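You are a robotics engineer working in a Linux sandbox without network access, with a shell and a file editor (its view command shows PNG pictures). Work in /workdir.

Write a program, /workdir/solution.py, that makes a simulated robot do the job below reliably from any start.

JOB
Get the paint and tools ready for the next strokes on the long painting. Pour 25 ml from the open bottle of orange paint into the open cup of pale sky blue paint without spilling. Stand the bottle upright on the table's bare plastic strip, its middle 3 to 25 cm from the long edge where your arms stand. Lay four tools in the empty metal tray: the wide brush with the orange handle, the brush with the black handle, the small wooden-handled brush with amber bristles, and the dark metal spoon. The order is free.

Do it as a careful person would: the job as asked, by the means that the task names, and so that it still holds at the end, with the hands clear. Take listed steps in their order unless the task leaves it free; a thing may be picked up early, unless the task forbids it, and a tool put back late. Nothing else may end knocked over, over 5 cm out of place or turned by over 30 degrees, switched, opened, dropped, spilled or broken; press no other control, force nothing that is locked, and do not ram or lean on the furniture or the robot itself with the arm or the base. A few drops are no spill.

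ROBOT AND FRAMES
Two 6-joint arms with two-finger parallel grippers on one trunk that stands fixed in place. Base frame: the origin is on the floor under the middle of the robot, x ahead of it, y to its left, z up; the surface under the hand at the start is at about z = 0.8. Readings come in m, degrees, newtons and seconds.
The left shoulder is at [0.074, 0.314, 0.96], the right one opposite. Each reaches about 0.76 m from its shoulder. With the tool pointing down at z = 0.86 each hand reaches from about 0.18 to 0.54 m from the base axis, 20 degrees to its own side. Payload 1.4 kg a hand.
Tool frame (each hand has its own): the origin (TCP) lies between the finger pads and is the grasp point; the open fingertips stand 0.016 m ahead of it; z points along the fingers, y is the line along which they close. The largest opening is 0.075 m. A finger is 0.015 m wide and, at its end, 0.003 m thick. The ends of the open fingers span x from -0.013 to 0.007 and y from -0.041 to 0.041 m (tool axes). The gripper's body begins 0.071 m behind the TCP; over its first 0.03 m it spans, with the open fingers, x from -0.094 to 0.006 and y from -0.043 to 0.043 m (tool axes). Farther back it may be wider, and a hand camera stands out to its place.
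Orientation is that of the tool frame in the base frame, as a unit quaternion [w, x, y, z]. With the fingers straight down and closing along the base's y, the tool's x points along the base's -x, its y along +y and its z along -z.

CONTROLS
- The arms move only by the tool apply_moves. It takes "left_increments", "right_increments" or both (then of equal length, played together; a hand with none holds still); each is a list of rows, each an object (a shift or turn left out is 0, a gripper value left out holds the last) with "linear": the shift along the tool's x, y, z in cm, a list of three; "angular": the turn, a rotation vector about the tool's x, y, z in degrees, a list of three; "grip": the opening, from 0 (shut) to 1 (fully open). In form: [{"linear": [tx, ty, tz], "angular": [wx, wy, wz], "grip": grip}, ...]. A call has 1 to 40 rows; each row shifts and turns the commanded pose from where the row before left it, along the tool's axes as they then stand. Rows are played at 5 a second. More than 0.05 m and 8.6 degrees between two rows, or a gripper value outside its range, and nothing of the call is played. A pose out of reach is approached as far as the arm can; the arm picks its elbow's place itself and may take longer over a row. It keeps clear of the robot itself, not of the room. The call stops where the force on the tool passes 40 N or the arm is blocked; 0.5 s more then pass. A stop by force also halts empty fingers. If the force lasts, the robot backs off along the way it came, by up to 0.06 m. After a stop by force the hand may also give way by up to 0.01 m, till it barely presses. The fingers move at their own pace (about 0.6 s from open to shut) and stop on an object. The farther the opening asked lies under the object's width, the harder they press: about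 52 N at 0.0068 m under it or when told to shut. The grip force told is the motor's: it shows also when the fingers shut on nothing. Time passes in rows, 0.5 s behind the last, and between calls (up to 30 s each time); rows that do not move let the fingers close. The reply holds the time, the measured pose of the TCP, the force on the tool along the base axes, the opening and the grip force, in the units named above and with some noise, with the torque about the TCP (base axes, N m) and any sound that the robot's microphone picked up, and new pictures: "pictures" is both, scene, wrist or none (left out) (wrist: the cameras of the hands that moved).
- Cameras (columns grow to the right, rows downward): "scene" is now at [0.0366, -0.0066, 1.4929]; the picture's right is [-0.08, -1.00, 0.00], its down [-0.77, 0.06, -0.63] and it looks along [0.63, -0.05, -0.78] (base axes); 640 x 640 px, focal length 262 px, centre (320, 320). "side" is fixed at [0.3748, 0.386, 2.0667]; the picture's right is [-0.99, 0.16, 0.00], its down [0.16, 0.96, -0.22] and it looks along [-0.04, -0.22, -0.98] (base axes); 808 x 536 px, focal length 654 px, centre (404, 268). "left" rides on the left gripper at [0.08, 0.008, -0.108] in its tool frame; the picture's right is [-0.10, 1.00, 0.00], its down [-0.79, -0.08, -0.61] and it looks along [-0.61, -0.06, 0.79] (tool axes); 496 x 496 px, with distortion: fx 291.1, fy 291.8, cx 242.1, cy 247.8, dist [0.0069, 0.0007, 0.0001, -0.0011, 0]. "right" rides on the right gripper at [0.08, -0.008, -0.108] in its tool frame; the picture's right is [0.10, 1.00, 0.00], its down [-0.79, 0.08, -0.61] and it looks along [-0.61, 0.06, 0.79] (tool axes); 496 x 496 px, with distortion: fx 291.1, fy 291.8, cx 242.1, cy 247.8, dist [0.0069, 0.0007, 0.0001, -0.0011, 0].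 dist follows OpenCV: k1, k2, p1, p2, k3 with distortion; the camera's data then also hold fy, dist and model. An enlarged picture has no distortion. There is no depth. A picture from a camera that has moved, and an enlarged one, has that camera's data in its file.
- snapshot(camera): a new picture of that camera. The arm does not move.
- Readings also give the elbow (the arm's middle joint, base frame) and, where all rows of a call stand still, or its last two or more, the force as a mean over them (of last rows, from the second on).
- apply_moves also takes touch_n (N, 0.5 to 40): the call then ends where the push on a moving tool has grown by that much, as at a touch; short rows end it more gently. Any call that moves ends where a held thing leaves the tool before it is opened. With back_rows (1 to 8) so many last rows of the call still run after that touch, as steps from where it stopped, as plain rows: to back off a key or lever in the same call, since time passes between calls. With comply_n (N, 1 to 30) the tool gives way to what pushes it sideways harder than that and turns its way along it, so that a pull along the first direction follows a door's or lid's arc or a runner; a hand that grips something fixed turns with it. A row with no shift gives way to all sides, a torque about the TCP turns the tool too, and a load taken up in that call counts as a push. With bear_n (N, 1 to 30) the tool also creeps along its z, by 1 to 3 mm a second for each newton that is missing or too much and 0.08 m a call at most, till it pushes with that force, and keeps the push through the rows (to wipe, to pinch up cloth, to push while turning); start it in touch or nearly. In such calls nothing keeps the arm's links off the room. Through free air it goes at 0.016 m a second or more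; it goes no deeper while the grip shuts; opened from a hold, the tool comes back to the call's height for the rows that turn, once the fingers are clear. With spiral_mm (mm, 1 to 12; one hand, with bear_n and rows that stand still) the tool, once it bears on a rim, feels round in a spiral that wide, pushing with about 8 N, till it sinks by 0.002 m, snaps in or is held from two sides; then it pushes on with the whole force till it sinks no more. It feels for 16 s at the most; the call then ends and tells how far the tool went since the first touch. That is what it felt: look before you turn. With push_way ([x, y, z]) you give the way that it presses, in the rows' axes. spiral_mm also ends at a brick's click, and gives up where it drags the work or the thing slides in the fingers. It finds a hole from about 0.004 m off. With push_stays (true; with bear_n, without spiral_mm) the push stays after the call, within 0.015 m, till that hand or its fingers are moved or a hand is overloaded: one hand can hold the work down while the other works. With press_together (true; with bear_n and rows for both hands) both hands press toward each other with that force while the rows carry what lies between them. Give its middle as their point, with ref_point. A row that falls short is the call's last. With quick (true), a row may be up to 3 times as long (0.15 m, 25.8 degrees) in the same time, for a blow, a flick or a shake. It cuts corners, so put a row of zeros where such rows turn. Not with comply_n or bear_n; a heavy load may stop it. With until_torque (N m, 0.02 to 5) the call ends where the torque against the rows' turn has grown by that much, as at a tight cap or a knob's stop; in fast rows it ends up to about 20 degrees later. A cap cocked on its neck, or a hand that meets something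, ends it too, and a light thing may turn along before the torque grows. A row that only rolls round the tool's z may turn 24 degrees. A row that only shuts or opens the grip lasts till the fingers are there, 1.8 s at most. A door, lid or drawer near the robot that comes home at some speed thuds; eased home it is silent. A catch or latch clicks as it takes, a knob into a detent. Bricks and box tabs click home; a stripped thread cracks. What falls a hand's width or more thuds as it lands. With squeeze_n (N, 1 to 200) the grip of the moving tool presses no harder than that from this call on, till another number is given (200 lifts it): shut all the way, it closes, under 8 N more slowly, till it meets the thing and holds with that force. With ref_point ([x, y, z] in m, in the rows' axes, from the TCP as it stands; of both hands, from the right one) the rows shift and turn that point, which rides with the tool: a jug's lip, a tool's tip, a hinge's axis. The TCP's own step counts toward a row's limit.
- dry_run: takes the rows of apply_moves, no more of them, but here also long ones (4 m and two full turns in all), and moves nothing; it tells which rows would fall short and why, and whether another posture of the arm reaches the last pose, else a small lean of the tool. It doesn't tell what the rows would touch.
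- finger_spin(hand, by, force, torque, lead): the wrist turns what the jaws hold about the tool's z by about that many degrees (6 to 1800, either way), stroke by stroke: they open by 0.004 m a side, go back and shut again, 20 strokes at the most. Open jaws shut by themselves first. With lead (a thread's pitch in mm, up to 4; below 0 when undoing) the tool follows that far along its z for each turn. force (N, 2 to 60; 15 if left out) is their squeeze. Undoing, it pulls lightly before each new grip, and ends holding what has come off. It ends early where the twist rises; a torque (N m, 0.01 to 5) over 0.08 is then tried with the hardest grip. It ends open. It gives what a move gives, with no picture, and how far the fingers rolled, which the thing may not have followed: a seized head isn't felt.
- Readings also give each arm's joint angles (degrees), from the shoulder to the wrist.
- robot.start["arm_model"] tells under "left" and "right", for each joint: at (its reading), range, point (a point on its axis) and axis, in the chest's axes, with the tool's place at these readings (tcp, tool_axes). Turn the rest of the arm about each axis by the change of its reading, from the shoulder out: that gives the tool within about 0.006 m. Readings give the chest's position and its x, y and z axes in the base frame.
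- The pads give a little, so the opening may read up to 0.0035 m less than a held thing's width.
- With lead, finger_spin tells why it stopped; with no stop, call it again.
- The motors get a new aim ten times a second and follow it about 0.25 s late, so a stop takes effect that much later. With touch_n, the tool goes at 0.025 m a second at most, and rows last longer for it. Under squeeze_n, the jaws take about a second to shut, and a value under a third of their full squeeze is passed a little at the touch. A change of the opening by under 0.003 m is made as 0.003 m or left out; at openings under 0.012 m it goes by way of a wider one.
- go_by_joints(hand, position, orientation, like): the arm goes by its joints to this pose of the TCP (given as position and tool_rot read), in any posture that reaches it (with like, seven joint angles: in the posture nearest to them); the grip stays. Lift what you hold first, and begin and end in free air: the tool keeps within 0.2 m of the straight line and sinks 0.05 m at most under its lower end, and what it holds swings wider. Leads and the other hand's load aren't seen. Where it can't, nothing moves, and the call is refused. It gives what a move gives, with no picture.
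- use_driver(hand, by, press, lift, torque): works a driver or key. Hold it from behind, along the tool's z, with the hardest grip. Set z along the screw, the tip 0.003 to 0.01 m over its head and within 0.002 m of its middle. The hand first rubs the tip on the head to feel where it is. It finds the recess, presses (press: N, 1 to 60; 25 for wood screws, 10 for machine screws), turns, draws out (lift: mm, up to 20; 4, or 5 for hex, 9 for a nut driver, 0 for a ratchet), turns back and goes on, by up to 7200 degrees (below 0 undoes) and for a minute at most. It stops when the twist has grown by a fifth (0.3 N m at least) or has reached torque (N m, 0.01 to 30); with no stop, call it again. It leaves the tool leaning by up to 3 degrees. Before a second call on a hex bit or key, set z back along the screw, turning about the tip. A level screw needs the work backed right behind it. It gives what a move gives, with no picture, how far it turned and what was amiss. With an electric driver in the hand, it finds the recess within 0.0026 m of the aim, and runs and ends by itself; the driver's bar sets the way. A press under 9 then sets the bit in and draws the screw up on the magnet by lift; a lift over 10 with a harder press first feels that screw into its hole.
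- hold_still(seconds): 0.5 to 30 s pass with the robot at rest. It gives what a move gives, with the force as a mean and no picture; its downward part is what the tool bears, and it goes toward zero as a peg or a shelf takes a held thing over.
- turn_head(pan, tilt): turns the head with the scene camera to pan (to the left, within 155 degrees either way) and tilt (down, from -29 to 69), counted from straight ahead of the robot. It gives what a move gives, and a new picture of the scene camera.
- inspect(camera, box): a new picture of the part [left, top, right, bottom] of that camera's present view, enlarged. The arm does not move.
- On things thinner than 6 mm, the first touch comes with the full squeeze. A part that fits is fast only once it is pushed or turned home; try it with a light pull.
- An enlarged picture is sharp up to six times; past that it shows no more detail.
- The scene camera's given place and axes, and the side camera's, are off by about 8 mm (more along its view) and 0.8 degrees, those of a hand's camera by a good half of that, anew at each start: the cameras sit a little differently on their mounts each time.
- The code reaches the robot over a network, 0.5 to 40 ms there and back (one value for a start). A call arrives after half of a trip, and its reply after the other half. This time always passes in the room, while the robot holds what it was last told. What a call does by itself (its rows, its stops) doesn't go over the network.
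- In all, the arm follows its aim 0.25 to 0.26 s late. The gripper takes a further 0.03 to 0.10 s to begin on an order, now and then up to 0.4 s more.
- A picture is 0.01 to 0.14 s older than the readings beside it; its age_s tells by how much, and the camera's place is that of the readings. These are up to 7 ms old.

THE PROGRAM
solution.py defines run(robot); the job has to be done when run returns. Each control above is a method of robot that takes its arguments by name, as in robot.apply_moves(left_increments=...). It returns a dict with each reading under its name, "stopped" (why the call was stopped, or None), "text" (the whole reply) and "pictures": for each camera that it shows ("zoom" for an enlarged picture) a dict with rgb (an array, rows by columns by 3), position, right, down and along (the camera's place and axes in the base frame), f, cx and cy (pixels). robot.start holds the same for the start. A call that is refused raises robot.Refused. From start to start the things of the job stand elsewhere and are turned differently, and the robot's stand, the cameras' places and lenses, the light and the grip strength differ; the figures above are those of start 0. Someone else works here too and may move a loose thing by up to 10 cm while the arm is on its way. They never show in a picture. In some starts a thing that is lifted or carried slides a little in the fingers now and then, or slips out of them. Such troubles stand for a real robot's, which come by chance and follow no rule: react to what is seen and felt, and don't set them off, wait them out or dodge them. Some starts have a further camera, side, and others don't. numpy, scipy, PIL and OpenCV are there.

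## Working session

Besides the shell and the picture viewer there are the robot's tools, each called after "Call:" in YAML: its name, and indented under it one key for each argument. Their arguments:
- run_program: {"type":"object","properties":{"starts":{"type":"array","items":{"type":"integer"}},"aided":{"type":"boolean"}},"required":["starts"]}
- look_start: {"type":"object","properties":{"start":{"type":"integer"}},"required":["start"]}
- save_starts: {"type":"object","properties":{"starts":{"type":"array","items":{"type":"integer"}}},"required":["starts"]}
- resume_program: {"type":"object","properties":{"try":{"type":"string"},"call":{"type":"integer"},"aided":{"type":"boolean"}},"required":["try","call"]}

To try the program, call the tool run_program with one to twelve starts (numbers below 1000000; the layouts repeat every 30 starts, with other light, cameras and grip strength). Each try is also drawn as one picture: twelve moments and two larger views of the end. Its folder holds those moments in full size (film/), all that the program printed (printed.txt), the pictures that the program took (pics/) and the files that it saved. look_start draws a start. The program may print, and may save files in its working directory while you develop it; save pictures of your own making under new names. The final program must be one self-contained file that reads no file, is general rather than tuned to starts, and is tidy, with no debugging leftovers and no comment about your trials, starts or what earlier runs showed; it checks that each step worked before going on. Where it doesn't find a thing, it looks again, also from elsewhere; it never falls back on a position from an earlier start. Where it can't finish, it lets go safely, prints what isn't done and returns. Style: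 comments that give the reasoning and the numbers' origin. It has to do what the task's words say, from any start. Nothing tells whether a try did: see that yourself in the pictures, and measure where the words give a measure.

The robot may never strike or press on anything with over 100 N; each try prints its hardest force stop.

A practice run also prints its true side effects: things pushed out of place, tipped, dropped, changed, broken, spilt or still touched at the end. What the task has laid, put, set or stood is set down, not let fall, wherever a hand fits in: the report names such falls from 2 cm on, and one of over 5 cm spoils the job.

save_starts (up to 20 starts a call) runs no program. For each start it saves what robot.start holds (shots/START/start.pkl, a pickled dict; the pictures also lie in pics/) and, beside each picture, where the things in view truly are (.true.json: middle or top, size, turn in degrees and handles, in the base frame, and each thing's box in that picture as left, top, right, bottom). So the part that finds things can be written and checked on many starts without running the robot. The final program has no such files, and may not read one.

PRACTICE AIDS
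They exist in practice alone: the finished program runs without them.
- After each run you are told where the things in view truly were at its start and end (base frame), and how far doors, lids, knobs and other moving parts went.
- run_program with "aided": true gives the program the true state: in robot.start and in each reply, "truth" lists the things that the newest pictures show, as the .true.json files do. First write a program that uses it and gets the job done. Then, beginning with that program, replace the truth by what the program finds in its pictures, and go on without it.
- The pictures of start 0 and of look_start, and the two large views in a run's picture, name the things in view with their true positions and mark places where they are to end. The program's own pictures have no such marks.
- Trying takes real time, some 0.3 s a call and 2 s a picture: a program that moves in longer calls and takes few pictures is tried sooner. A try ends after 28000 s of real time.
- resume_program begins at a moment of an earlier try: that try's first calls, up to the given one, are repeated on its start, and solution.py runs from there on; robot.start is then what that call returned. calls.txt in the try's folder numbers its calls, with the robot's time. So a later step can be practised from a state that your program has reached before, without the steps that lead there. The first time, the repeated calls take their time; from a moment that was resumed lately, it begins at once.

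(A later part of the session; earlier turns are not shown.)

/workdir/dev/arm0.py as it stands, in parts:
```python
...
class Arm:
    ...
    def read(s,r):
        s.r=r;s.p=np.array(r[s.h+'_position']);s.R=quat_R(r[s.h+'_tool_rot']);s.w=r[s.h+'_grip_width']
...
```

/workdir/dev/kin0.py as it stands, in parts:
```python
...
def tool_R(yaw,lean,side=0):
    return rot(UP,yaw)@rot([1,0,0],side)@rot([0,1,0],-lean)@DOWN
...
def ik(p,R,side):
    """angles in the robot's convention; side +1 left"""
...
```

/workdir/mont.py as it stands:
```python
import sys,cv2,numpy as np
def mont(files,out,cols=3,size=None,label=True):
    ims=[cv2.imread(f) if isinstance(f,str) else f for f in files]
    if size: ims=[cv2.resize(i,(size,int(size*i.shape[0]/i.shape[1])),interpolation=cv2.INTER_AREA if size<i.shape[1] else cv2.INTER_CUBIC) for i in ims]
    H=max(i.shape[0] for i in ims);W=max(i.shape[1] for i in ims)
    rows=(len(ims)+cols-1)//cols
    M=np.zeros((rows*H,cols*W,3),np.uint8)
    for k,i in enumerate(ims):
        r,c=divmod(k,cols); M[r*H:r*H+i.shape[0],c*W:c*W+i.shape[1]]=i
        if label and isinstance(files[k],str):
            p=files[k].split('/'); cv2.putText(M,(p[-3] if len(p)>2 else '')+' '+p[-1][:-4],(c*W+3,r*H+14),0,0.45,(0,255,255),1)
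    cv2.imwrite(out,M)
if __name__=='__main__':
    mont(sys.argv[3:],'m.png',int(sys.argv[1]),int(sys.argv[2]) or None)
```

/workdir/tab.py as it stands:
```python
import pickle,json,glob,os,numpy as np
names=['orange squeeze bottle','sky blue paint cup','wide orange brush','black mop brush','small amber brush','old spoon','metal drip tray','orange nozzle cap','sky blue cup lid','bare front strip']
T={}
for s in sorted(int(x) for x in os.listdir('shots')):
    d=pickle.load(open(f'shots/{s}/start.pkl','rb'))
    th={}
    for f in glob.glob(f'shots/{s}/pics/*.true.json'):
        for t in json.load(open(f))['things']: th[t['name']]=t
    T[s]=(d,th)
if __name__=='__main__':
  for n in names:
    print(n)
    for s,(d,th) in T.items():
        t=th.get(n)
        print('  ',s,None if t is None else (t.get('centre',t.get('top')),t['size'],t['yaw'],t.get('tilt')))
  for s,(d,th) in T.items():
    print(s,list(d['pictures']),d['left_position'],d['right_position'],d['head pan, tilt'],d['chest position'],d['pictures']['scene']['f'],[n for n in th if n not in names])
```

View /workdir/start0/pics/000_scene.png

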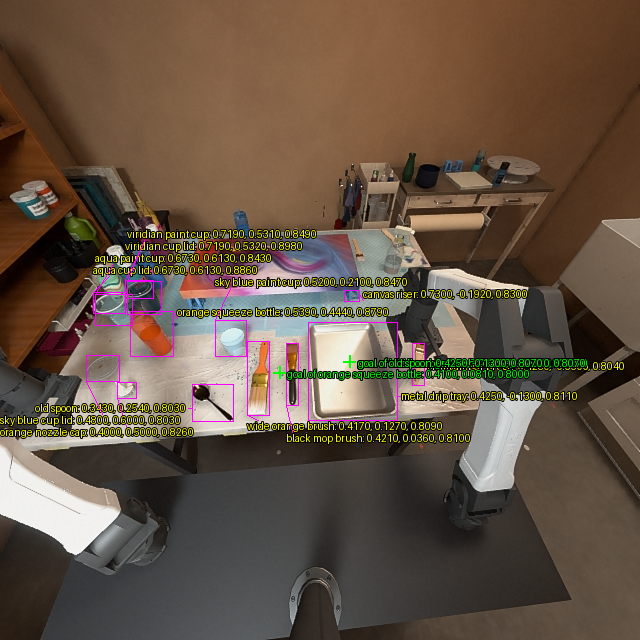

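```bash
cd /workdir; ls runs/003_start1 runs/003_start1/pics; cat runs/003_start1/calls.txt | cut -c1-200; cat runs/003_start1/pics/002_zoom.json 2>/dev/null | head -c 900; echo; cat dev/fing.py; python3 - <<E
from tab import T
d=T[0][0]; print({k:(v if k!='rgb' else v.shape) for k,v in d['pictures']['left'].items()}); print(T[0][1])
E
```

```text
runs/003_start1:
calls.txt
film
film.png
pics
printed.txt
solution.py

runs/003_start1/pics:
000_left.json
000_left.png
000_right.json
000_right.png
000_scene.json
000_scene.png
000_side.json
000_side.png
001_zoom.json
001_zoom.png
002_zoom.json
002_zoom.png
003_zoom.json
003_zoom.png
004_zoom.json
004_zoom.png
005_left.json
005_left.png
005_scene.json
005_scene.png
1 0.1 s inspect
2 0.1 s inspect
3 0.2 s inspect
4 0.2 s inspect
5 1.8 s apply_moves
6 1.8 s dry_run
7 3.3 s hold_still
{"position": [0.022, 0.0003, 1.4769], "right": [0.0045, -1.0, 0.0], "down": [-0.8902, -0.004, -0.4556], "along": [0.4556, 0.002, -0.8902], "f": 1967.5, "cx": 966.4, "cy": 716.8, "age_s": 0.044}
import sys; sys.path.insert(0,'dev'); sys.path.insert(0,'.')
from kin0 import *
import json
from mont import mont
def load(f):
    j=json.load(open(f+'.json')); p={k:(np.array(v) if isinstance(v,list) else v) for k,v in j.items()}; p['rgb']=cv2.imread(f+'.png')[...,::-1]; return p
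R=tool_R(30,90);P=np.array([0.5,0,1.1])
out=[]
for f,Rr,plane in (('003',R,0),('006',R@rot(UP,80),1),('009',R@rot(UP,-100),2)):
    p=load('runs/005_start1/pics/%s_zoom'%f)
    a,b=np.meshgrid(np.arange(0.05,-0.25,-0.0005),np.arange(-0.15,0.15,0.0005))
    if plane==0: X=np.stack([a*0-0.03,b,a],-1)
    else: X=np.stack([b,a*0+(0.03 if (Rr@[0,1,0])[2]>0 else -0.03),a],-1)
    d=X@Rr.T+P-p['position']; z=d@p['along']
    im=cv2.remap(np.ascontiguousarray(p['rgb'][...,::-1]),(p['cx']+p['f']*(d@p['right'])/z).astype('f4'),(p['cy']+p['f']*(d@p['down'])/z).astype('f4'),cv2.INTER_CUBIC)
    im=(255*(im/255.)**0.55).astype('u1')
    for k in range(0,600,40):
        im[::4,k+20]=(0,255,255); im[k+20,::4]=(0,255,255)
    im[:,100]=(0,0,255); im[300]=(0,0,255)
    out.append(im)
mont(out,'m.png',3)
{'position': array([0.1988, 0.5825, 0.9942]), 'right': array([0.0938, 0.9955, 0.0069]), 'down': array([ 0.7861, -0.0783,  0.6131]), 'along': array([ 0.6109, -0.0521, -0.79  ]), 'f': 291.1, 'cx': 242.1, 'cy': 247.8, 'fy': 291.8, 'dist': array([ 0.0069,  0.0007,  0.0001, -0.0011,  0.    ]), 'model': 'radial', 'age_s': 0.028, 'rgb': (496, 496, 3)}
{'orange squeeze bottle': {'name': 'orange squeeze bottle', 'centre': [0.539, 0.444, 0.879], 'size': [0.06, 0.06, 0.158], 'yaw': 92.0, 'tilt': 0, 'foot_top_z': [0.8, 0.958], 'box': [161, 361, 187, 407]}, 'sky blue paint cup': {'name': 'sky blue paint cup', 'centre': [0.52, 0.21, 0.847], 'size': [0.079, 0.079, 0.094], 'yaw': -90.0, 'tilt': 0, 'foot_top_z': [0.8, 0.894], 'box': [-17, 378, 4, 442]}, 'bare front strip': {'name': 'bare front strip', 'top': [0.41, 0.081, 0.8], 'size': [1.16, 0.25], 'yaw': -90.0}, 'wide orange brush': {'name': 'wide orange brush', 'centre': [0.417, 0.127, 0.809], 'size': [0.236, 0.05, 0.018], 'yaw': 177.0, 'tilt': 2, 'foot_top_z':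 [0.799, 0.819]}, 'metal drip tray': {'name': 'metal drip tray', 'centre': [0.425, -0.13, 0.811], 'size': [0.305, 0.215, 0.022], 'yaw': 0.0, 'tilt': 0, 'foot_top_z': [0.8, 0.822]}, 'black mop brush': {'name': 'black mop brush', 'centre': [0.421, 0.036, 0.81], 'size': [0.21, 0.038, 0.021], 'yaw': 0.0, 'tilt': 4, 'foot_top_z': [0.794, 0.826]}, 'small amber brush': {'name': 'small amber brush', 'centre': [0.428, -0.35, 0.804], 'size': [0.164, 0.028, 0.008], 'yaw': -25.0, 'tilt': 1, 'foot_top_z': [0.799, 0.809]}, 'old spoon': {'name': 'old spoon', 'centre': [0.343, 0.254, 0.803], 'size': [0.155, 0.039, 0.011], 'yaw': -130.0, 'tilt': 4, 'foot_top_z': [0.791, 0.814]}, 'orange nozzle tip': {'name': 'orange nozzle tip', 'centre': [0.4, 0.5, 0.851], 'size': [0.01, 0.009, 0.011], 'yaw': -90.0, 'tilt': 0, 'foot_top_z': [0.846, 0.857], 'box': [161, 333, 169, 350]}, 'orange nozzle cap': {'name': 'orange nozzle cap', 'centre': [0.4, 0.5, 0.826], 'size': [0.041, 0.041, 0.053], 'yaw': -90.0, 'tilt': 0, 'foot_top_z': [0.8, 0.853], 'box': [162, 280, 194, 335]}, 'sky blue cup lid': {'name': 'sky blue cup lid', 'centre': [0.48, 0.6, 0.803], 'size': [0.086, 0.086, 0.007], 'yaw': -90.0, 'tilt': 0, 'foot_top_z': [0.8, 0.807], 'box': [243, 306, 322, 356]}, 'canvas riser': {'name': 'canvas riser', 'centre': [0.73, -0.192, 0.83], 'size': [0.045, 0.045, 0.06], 'yaw': -76.0, 'tilt': 0, 'foot_top_z': [0.8, 0.86]}, 'aqua cup lid': {'name': 'aqua cup lid', 'centre': [0.673, 0.613, 0.886], 'size': [0.088, 0.088, 0.007], 'yaw': 10.0, 'tilt': 0, 'foot_top_z': [0.882, 0.889]}, 'aqua paint cup': {'name': 'aqua paint cup', 'centre': [0.673, 0.613, 0.843], 'size': [0.081, 0.081, 0.086], 'yaw': 10.0, 'tilt': 0, 'foot_top_z': [0.8, 0.886]}, 'viridian cup lid': {'name': 'viridian cup lid', 'centre': [0.719, 0.532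, 0.898], 'size': [0.081, 0.081, 0.007], 'yaw': -50.0, 'tilt': 0, 'foot_top_z': [0.894, 0.902]}, 'viridian paint cup': {'name': 'viridian paint cup', 'centre': [0.719, 0.531, 0.849], 'size': [0.074, 0.074, 0.098], 'yaw': -50.0, 'tilt': 0, 'foot_top_z': [0.8, 0.899]}}
```

```bash
cd /workdir; python3 mont.py 4 330 shots/{0,3,6,10}/pics/000_left.png shots/{0,3,6,10}/pics/000_right.png
```

```text
(no output)
```

View /workdir/m.png

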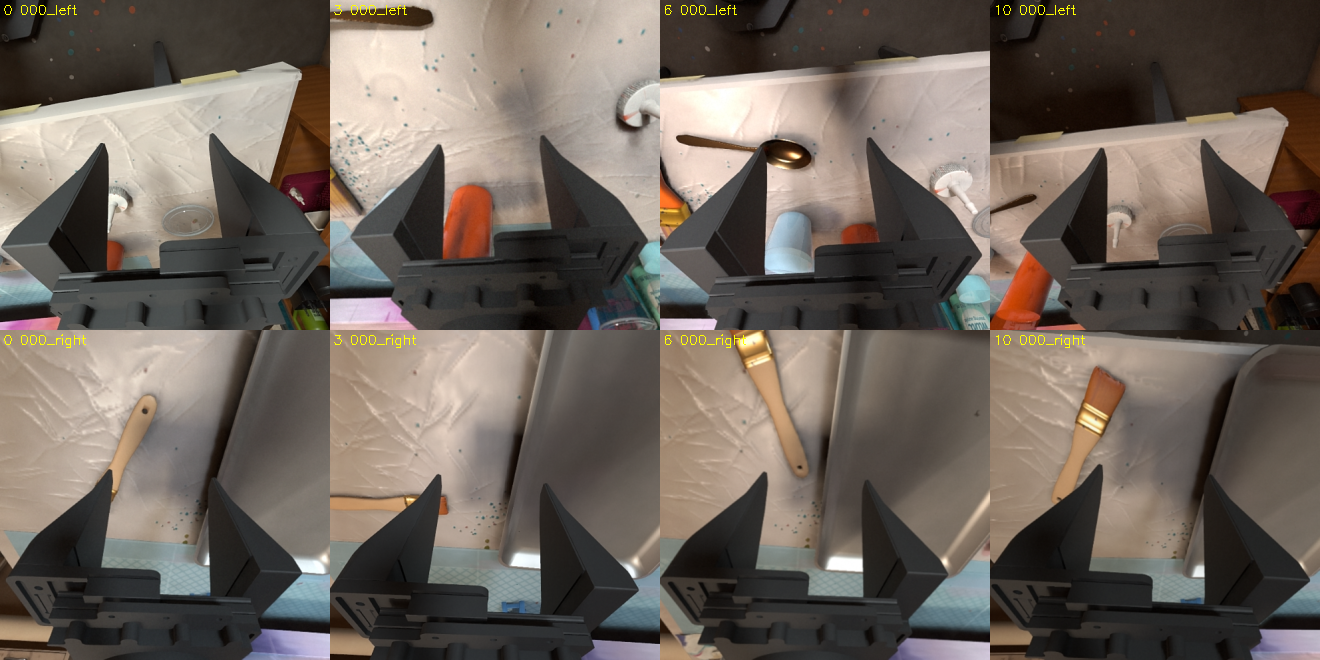

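```bash
mkdir -p /workdir/src && cd /workdir && cat > src/a_geom.py <<'E'
import math

import cv2
import numpy as np
from scipy.optimize import least_squares, minimize
from scipy.spatial.transform import Rotation

# ---------------------------------------------------------------- geometry
TABLE = 0.8                         # height of the table top (task text)
UP = np.array([0.0, 0.0, 1.0])


def rot(axis, deg):
    axis = np.asarray(axis, float)
    return Rotation.from_rotvec(axis / np.linalg.norm(axis) * math.radians(deg)).as_matrix()


def turn_of(R):
    """Rotation vector of R in degrees."""
    return np.degrees(Rotation.from_matrix(R).as_rotvec())


def turned(vector):
    return Rotation.from_rotvec(np.radians(vector)).as_matrix()


def heading(deg):
    return np.array([math.cos(math.radians(deg)), math.sin(math.radians(deg)), 0.0])


def bearing(v):
    return math.degrees(math.atan2(v[1], v[0]))


def wrap(deg, period=360):
    return (deg + period / 2) % period - period / 2


def at(xy, z):
    return np.array([xy[0], xy[1], z])


def tool_axes(yaw, lean):
    """Fingers closing level; lean 0 points down, lean 90 points along the heading yaw."""
    c, s, e = math.cos(math.radians(lean)), math.sin(math.radians(lean)), heading(yaw)
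    return np.column_stack([-c * e - s * UP, heading(yaw + 90), s * e - c * UP])


# ---------------------------------------------------------------- the arm
# Link lengths and ranges are those of robot.start["arm_model"].  Joints here:
# swing, shoulder, elbow (0 = stretched), wrist pitch, wrist swing, roll.
UPPER, FORE, WRIST, SHOULDER = 0.264, 0.2523, 0.074, 0.02
WRIST_TO_TCP = np.array([0.0437, 0.0, 0.1666])
LOW = np.array([-148, -88, 0, -101.7, -88, -118])
HIGH = np.array([148, 118, 161, 74.2, 88, 118])


def arm_base(side):
    return np.array([0.06, 0.3 * side, 0.96])


def joints_for(p, R, side):
    """Joint angles that give the TCP pose (p, R), or None if it is too far."""
    d = p - R @ WRIST_TO_TCP - arm_base(side)
    swing = bearing(d)
    e, n, z = heading(swing), heading(swing + 90), R[:, 2]
    pitch = math.atan2(-z[2], z @ e)
    x0 = -e * math.sin(pitch) - UP * math.cos(pitch)
    y0 = n * math.sqrt(max(0.0, 1 - (z @ n) ** 2)) - (e * math.cos(pitch) - UP * math.sin(pitch)) * (z @ n)
    r, h = d @ e - SHOULDER - WRIST * math.cos(pitch), d[2] + WRIST * math.sin(pitch)
    far = math.hypot(r, h)
    if not 0.05 < far < UPPER + FORE:
        return None
    shoulder = math.pi / 2 - math.atan2(h, r) - math.acos((UPPER**2 + far**2 - FORE**2) / (2 * UPPER * far))
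    elbow = math.pi - math.acos((UPPER**2 + FORE**2 - far**2) / (2 * UPPER * FORE))
    rest = [shoulder, elbow, pitch + math.pi / 2 - shoulder - elbow,
            math.asin(max(-1.0, min(1.0, z @ n))), math.atan2(R[:, 0] @ y0, R[:, 0] @ x0)]
    return np.array([swing, *np.degrees(rest)]) - [0, 0, 0, 27.5, 0, 0] * np.ones(6) * 0


def pose_for(q, side):
    """The TCP pose at the joint angles q."""
    e, n = heading(q[0]), heading(q[0] + 90)
    shoulder, elbow, wrist, out, roll = np.radians(q[1:])
    pitch = shoulder + elbow + wrist - math.pi / 2
    a = e * math.cos(pitch) - UP * math.sin(pitch)
    z, y0 = a * math.cos(out) + n * math.sin(out), n * math.cos(out) - a * math.sin(out)
    x0 = -e * math.sin(pitch) - UP * math.cos(pitch)
    c, s = math.cos(roll), math.sin(roll)
    R = np.column_stack([x0 * c + y0 * s, y0 * c - x0 * s, z])
    r = SHOULDER + UPPER * math.sin(shoulder) + FORE * math.sin(shoulder + elbow)
    h = UPPER * math.cos(shoulder) + FORE * math.cos(shoulder + elbow)
    return arm_base(side) + r * e + h * UP + WRIST * a + R @ WRIST_TO_TCP, R


def slack(p, R, side):
    """Degrees between the nearest joint and its stop; negative where out of reach."""
    q = joints_for(p, R, side)
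    return -99.0 if q is None else float(min((q - LOW).min(), (HIGH - q).min()))
E
python3 - <<'E'
import re
s=open('/workdir/src/a_geom.py').read()
s=s.replace(" - [0, 0, 0, 27.5, 0, 0] * np.ones(6) * 0","").replace("-101.7","-74.2").replace("161, 74.2","161, 101.7")
open('/workdir/src/a_geom.py','w').write(s)
import sys; sys.path[:0]=['/workdir/src','/workdir/dev']
from a_geom import *
import kin0
rng=np.random.default_rng(0)
for i in range(4):
    q=np.array([rng.uniform(-60,60),rng.uniform(0,60),rng.uniform(20,120),rng.uniform(-60,90),rng.uniform(-50,50),rng.uniform(-100,100)])
    p,R=pose_for(q,1); print(q.round(1),(joints_for(p,R,1)-q).round(3),kin0.ik(p,R,1).round(1))
print(tool_axes(20,30)-kin0.tool_R(20,30))
E
```

```text
[ 16.4  16.2  24.1 -57.5  31.3  82.6] [ 0. -0. -0.  0.  0. -0.] [-16.4  16.2  37.9 -71.3 121.3 -82.6]
[ 12.8  43.8  74.4  80.3  31.6 -99.5] [ 0. -0. -0.  0.  0.  0.] [-12.8  43.8  88.1  66.5 121.6  99.5]
[ 42.9   2.   93.  -33.7  36.3   8.3] [-0.  0. -0.  0. -0.  0.] [-42.9   2.  106.7 -47.4 126.3  -8.3]
[-24.   25.4  22.8 -41.4  17.1  29.4] [ 0. -0. -0.  0.  0.  0.] [ 24.   25.4  36.6 -55.1 107.1 -29.4]
[[-1.11022302e-16 -5.55111512e-17  5.55111512e-17]
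 [-5.55111512e-17  1.11022302e-16  2.77555756e-17]
 [-5.55111512e-17  0.00000000e+00 -1.11022302e-16]]
```

```bash
cd /workdir && cat > src/b_hand.py <<'E'


class Hand:
    """One arm.  Its soft joints sag, so each goal is sent with a bias that the readings teach."""

    def __init__(self, robot, name):
        self.robot, self.name, self.side = robot, name, 1 if name == "left" else -1
        self.read(robot.start)
        self.goal = self.sent = (self.p, self.R)
        self.bias, self.bias_turn = np.zeros(3), np.zeros(3)
        self.stopped = None

    def read(self, reply):
        w, x, y, z = reply[self.name + "_tool_rot"]
        self.p, self.R = np.array(reply[self.name + "_position"]), Rotation.from_quat([x, y, z, w]).as_matrix()
        self.width = reply[self.name + "_grip_width"]

    def play(self, goals, opening=None, **options):
        """One row for each goal.  False if the robot stopped them or fell short."""
        for first in range(0, len(goals), 40):
            rows = []
            for self.goal in goals[first:first + 40]:
                p, R = self.goal[0] + self.bias, turned(self.bias_turn) @ self.goal[1]
                rows.append({"linear": (100 * self.sent[1].T @ (p - self.sent[0])).tolist(),
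                             "angular": turn_of(self.sent[1].T @ R).tolist()})
                if opening is not None:
                    rows[-1]["grip"] = float(np.clip(opening / 0.075, 0, 1))
                self.sent = (p, R)
            reply = self.robot.apply_moves(**{self.name + "_increments": rows}, **options)
            self.read(reply)
            self.stopped = reply["stopped"] or next((key for key in reply if "out of reach" in key), None)
            if self.stopped:                  # the robot now counts from where the tool stands
                self.goal = self.sent = (self.p, self.R)
                self.bias, self.bias_turn = np.zeros(3), np.zeros(3)
                return False
        return True

    def move(self, p, R=None, step=0.02, turn=5.0, **options):
        """Straight to a pose, at step metres and turn degrees a row at the most."""
        p0, R0 = self.goal
        spin = np.zeros(3) if R is None else turn_of(R @ R0.T)
        n = max(1, math.ceil(np.linalg.norm(p - p0) / step), math.ceil(np.linalg.norm(spin) / turn))
        return self.play([(p0 + (p - p0) * k / n, turned(spin * k / n) @ R0) for k in range(1, n + 1)], **options)

    def settle(self, within=0.002, tries=3):
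        """Work off what the readings show of sag and friction."""
        for _ in range(tries):
            off, off_turn = self.goal[0] - self.p, turn_of(self.goal[1] @ self.R.T)
            if np.linalg.norm(off) < within and np.linalg.norm(off_turn) < 1.5:
                break
            self.bias = self.bias + 0.85 * np.clip(off, -0.025, 0.025)
            self.bias_turn = self.bias_turn + 0.6 * np.clip(off_turn, -6, 6)
            if not self.play([self.goal]):
                return False
        return True

    def grip(self, opening, **options):
        return self.play([self.goal], opening=opening, **options)
E
cat > src/c_view.py <<'E'


# ---------------------------------------------------------------- pictures
class View:
    """A picture with its camera.  The hand lenses distort by under a pixel, which is left out."""

    def __init__(self, picture):
        self.rgb = picture["rgb"]
        self.eye = np.array(picture["position"], float)
        self.axes = np.array([picture["right"], picture["down"], picture["along"]], float)
        self.f, self.centre = float(picture["f"]), np.array([picture["cx"], picture["cy"]], float)

    def pixel(self, points):
        d = (np.asarray(points) - self.eye) @ self.axes.T
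        return self.centre + self.f * d[..., :2] / np.maximum(d[..., 2:], 1e-3)

    def ray(self, pixels):
        d = (np.asarray(pixels, float) - self.centre) / self.f
        return d[..., :1] * self.axes[0] + d[..., 1:] * self.axes[1] + self.axes[2]

    def on_plane(self, pixels, z):
        d = self.ray(pixels)
        return self.eye + d * (z - self.eye[2]) / d[..., 2:]

    def box(self, points):
        """The part of the picture that holds these points."""
        u, (h, w) = self.pixel(points), self.rgb.shape[:2]
        low, high = np.clip(u.min(0), 0, [w - 24, h - 24]), np.clip(u.max(0), 24, [w, h])
        return [int(v) for v in (*low, *np.maximum(high, low + 24))]


def corners(low, high):
    return np.array([[x, y, z] for x in (low[0], high[0]) for y in (low[1], high[1]) for z in (low[2], high[2])])
E
cat > dev/log.py <<'E'

# ---- development only
import json as _json, time as _time
class Logged:
    def __init__(s,robot):
        s._r=robot; s.start=robot.start; s.Refused=robot.Refused; s.n=0; s.tag=''; s.f=open('log.jsonl','w'); s.last=robot.start; s._w('start',{},robot.start)
    def _w(s,m,k,r):
        d={'n':s.n,'m':m,'tag':s.tag,'k':{a:b for a,b in k.items() if 'incre' not in a},'pics':list(r.get('pictures',{}))}
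        d.update({a:b for a,b in r.items() if a not in ('pictures','text','arm_model')})
        s.f.write(_json.dumps(d,default=lambda o:o.tolist())+'\n'); s.f.flush()
    def __getattr__(s,m):
        def call(**k):
            r=getattr(s._r,m)(**k); s.n+=1; s._w(m,k,r); s.last=r; return r
        return call
    def truth(s,name):
        return next((t for t in s.last.get('truth',[]) if name in t['name']),None)
E
cat > dev/e_survey.py <<'E'
def swing(h,p,R):
    q0,q1=joints_for(*h.goal,h.side),joints_for(p,R,h.side)
    n=int(np.abs(q1-q0).max()/4)+1
    return h.play([pose_for(q0+(q1-q0)*k/n,h.side) for k in range(1,n+1)])
def run(robot):
    robot=Logged(robot)
    for h in (Hand(robot,'left'),Hand(robot,'right')):
        az=bearing(h.p-arm_base(h.side))
        h.move(at(h.p,1.0),step=0.03)
        swing(h,at(arm_base(h.side)+0.24*heading(70*h.side),1.02),tool_axes(70*h.side,15))
    robot.tag='survey'
    v=View(robot.turn_head(pan=5,tilt=58)['pictures']['scene'])
    for y0,y1 in ((-0.6,-0.17),(-0.2,0.22),(0.19,0.62)):
        robot.inspect(camera='scene',box=v.box(corners((0.18,y0,0.8),(0.66,y1,0.8))))
E
cat src/a_geom.py src/b_hand.py src/c_view.py dev/log.py dev/e_survey.py > solution.py; python3 -c "import solution"
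```

```text
(no output)
```

Call:
run_program:
  starts: [0,3]
  aided: true

```text
start 0: the program ran to its end; ended at 11 s after 8 calls; force stops 0; side effects: none; picture: runs/014_start0/film.png
truly, at the start (base frame, m): orange squeeze bottle middle [0.539, 0.444, 0.879], turned 92.0 degrees; sky blue paint cup middle [0.52, 0.21, 0.847], turned -90.0 degrees; bare front strip top [0.41, 0.081, 0.8], turned -90.0 degrees; wide orange brush middle [0.417, 0.127, 0.809], turned 177.0 degrees; metal drip tray middle [0.425, -0.13, 0.811], turned 0.0 degrees; black mop brush middle [0.421, 0.036, 0.81], turned 0.0 degrees; small amber brush middle [0.428, -0.35, 0.804], turned -25.0 degrees; old spoon middle [0.343, 0.254, 0.803], turned -130.0 degrees; orange nozzle tip middle [0.4, 0.5, 0.851], turned -90.0 degrees; orange nozzle cap middle [0.4, 0.5, 0.826], turned -90.0 degrees; sky blue cup lid middle [0.48, 0.6, 0.803], turned -90.0 degrees; canvas riser middle [0.73, -0.192, 0.83], turned -76.0 degrees; aqua cup lid middle [0.673, 0.613, 0.886], turned 10.0 degrees; aqua paint cup middle [0.673, 0.613, 0.843], turned 10.0 degrees; viridian cup lid middle [0.719, 0.532, 0.898], turned -50.0 degrees; viridian paint cup middle [0.719, 0.531, 0.849], turned -50.0 degrees
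truly, at the end (base frame, m): orange squeeze bottle middle [0.539, 0.444, 0.879], turned 92.0 degrees; sky blue paint cup middle [0.52, 0.21, 0.847], turned -90.0 degrees; bare front strip top [0.41, 0.081, 0.8], turned -90.0 degrees; wide orange brush middle [0.417, 0.127, 0.809], turned 177.0 degrees; metal drip tray middle [0.425, -0.13, 0.811], turned 0.0 degrees; black mop brush middle [0.421, 0.036, 0.81], turned 0.0 degrees; small amber brush middle [0.428, -0.35, 0.804], turned -25.0 degrees; old spoon middle [0.343, 0.254, 0.803], turned -130.0 degrees; orange nozzle tip middle [0.4, 0.5, 0.851], turned -90.0 degrees; orange nozzle cap middle [0.4, 0.5, 0.826], turned -90.0 degrees; sky blue cup lid middle [0.48, 0.6, 0.803], turned -90.0 degrees

start 3: the program ran to its end; ended at 12 s after 8 calls; force stops 0; side effects: none; picture: runs/014_start3/film.png
truly, at the start (base frame, m): orange squeeze bottle middle [0.525, 0.261, 0.879], turned 120.0 degrees; sky blue paint cup middle [0.52, 0.16, 0.847], turned -90.0 degrees; bare front strip top [0.41, 0.031, 0.8], turned -90.0 degrees; wide orange brush middle [0.421, 0.065, 0.809], turned 0.0 degrees; metal drip tray middle [0.419, -0.167, 0.811], turned 176.0 degrees; black mop brush middle [0.372, 0.006, 0.81], turned -2.0 degrees; small amber brush middle [0.478, -0.437, 0.804], turned 92.0 degrees; old spoon middle [0.305, 0.185, 0.803], turned 84.0 degrees; orange nozzle cap middle [0.4, 0.45, 0.826], turned -90.0 degrees; sky blue cup lid middle [0.48, 0.55, 0.803], turned -90.0 degrees; canvas riser middle [0.726, 0.324, 0.83], turned -90.0 degrees; canvas riser middle [0.73, -0.242, 0.83], turned -76.0 degrees; viridian cup lid middle [0.719, 0.482, 0.898], turned -50.0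 degrees; viridian paint cup middle [0.719, 0.481, 0.849], turned -50.0 degrees; aqua cup lid middle [0.673, 0.563, 0.886], turned 10.0 degrees; aqua paint cup middle [0.673, 0.563, 0.843], turned 10.0 degrees
truly, at the end (base frame, m): orange squeeze bottle middle [0.525, 0.261, 0.879], turned 120.0 degrees; sky blue paint cup middle [0.52, 0.16, 0.847], turned -90.0 degrees; bare front strip top [0.41, 0.031, 0.8], turned -90.0 degrees; wide orange brush middle [0.421, 0.065, 0.809], turned 0.0 degrees; metal drip tray middle [0.419, -0.167, 0.811], turned 176.0 degrees; black mop brush middle [0.372, 0.006, 0.81], turned -2.0 degrees; small amber brush middle [0.478, -0.437, 0.804], turned 92.0 degrees; old spoon middle [0.305, 0.185, 0.803], turned 84.0 degrees; orange nozzle tip middle [0.4, 0.45, 0.851], turned -90.0 degrees; orange nozzle cap middle [0.4, 0.45, 0.826], turned -90.0 degrees; sky blue cup lid middle [0.48, 0.55, 0.803], turned -90.0 degrees
```

```bash
cd /workdir; ls runs/014_start0 runs/014_start0/pics; python3 mont.py 4 480 runs/014_start0/pics/00[1-4]*.png runs/014_start3/pics/00[1-4]*.png
```

```text
runs/014_start0:
calls.txt
film
film.png
log.jsonl
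pics
printed.txt
solution.py

runs/014_start0/pics:
000_left.json
000_left.png
000_right.json
000_right.png
000_scene.json
000_scene.png
000_side.json
000_side.png
006_scene.json
006_scene.png
007_zoom.json
007_zoom.png
008_zoom.json
008_zoom.png
009_zoom.json
009_zoom.png[ WARN:0@0.007] global loadsave.cpp:275 findDecoder imread_('runs/014_start0/pics/00[1-4]*.png'): can't open/read file: check file path/integrity
[ WARN:0@0.007] global loadsave.cpp:275 findDecoder imread_('runs/014_start3/pics/00[1-4]*.png'): can't open/read file: check file path/integrity
Traceback (most recent call last):
  File "/workdir/mont.py", line 14, in <module>
    mont(sys.argv[3:],'m.png',int(sys.argv[1]),int(sys.argv[2]) or None)
    ~~~~^^^^^^^^^^^^^^^^^^^^^^^^^^^^^^^^^^^^^^^^^^^^^^^^^^^^^^^^^^^^^^^^
  File "/workdir/mont.py", line 4, in mont
    if size: ims=[cv2.resize(i,(size,int(size*i.shape[0]/i.shape[1])),interpolation=cv2.INTER_AREA if size<i.shape[1] else cv2.INTER_CUBIC) for i in ims]
                                              ^^^^^^^
AttributeError: 'NoneType' object has no attribute 'shape'
```

View /workdir/m.png

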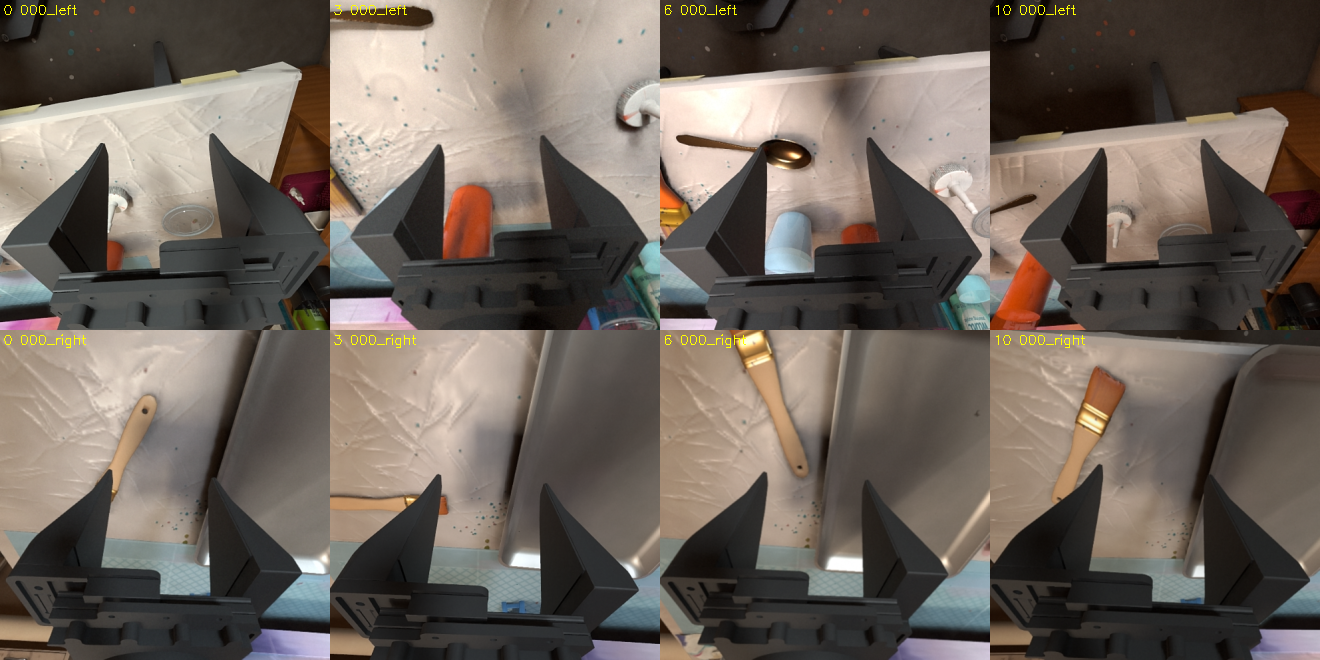

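```bash
cd /workdir; python3 mont.py 4 480 runs/014_start0/pics/00[6-9]*.png runs/014_start3/pics/00[6-9]*.png && echo ok
```

```text
ok
```

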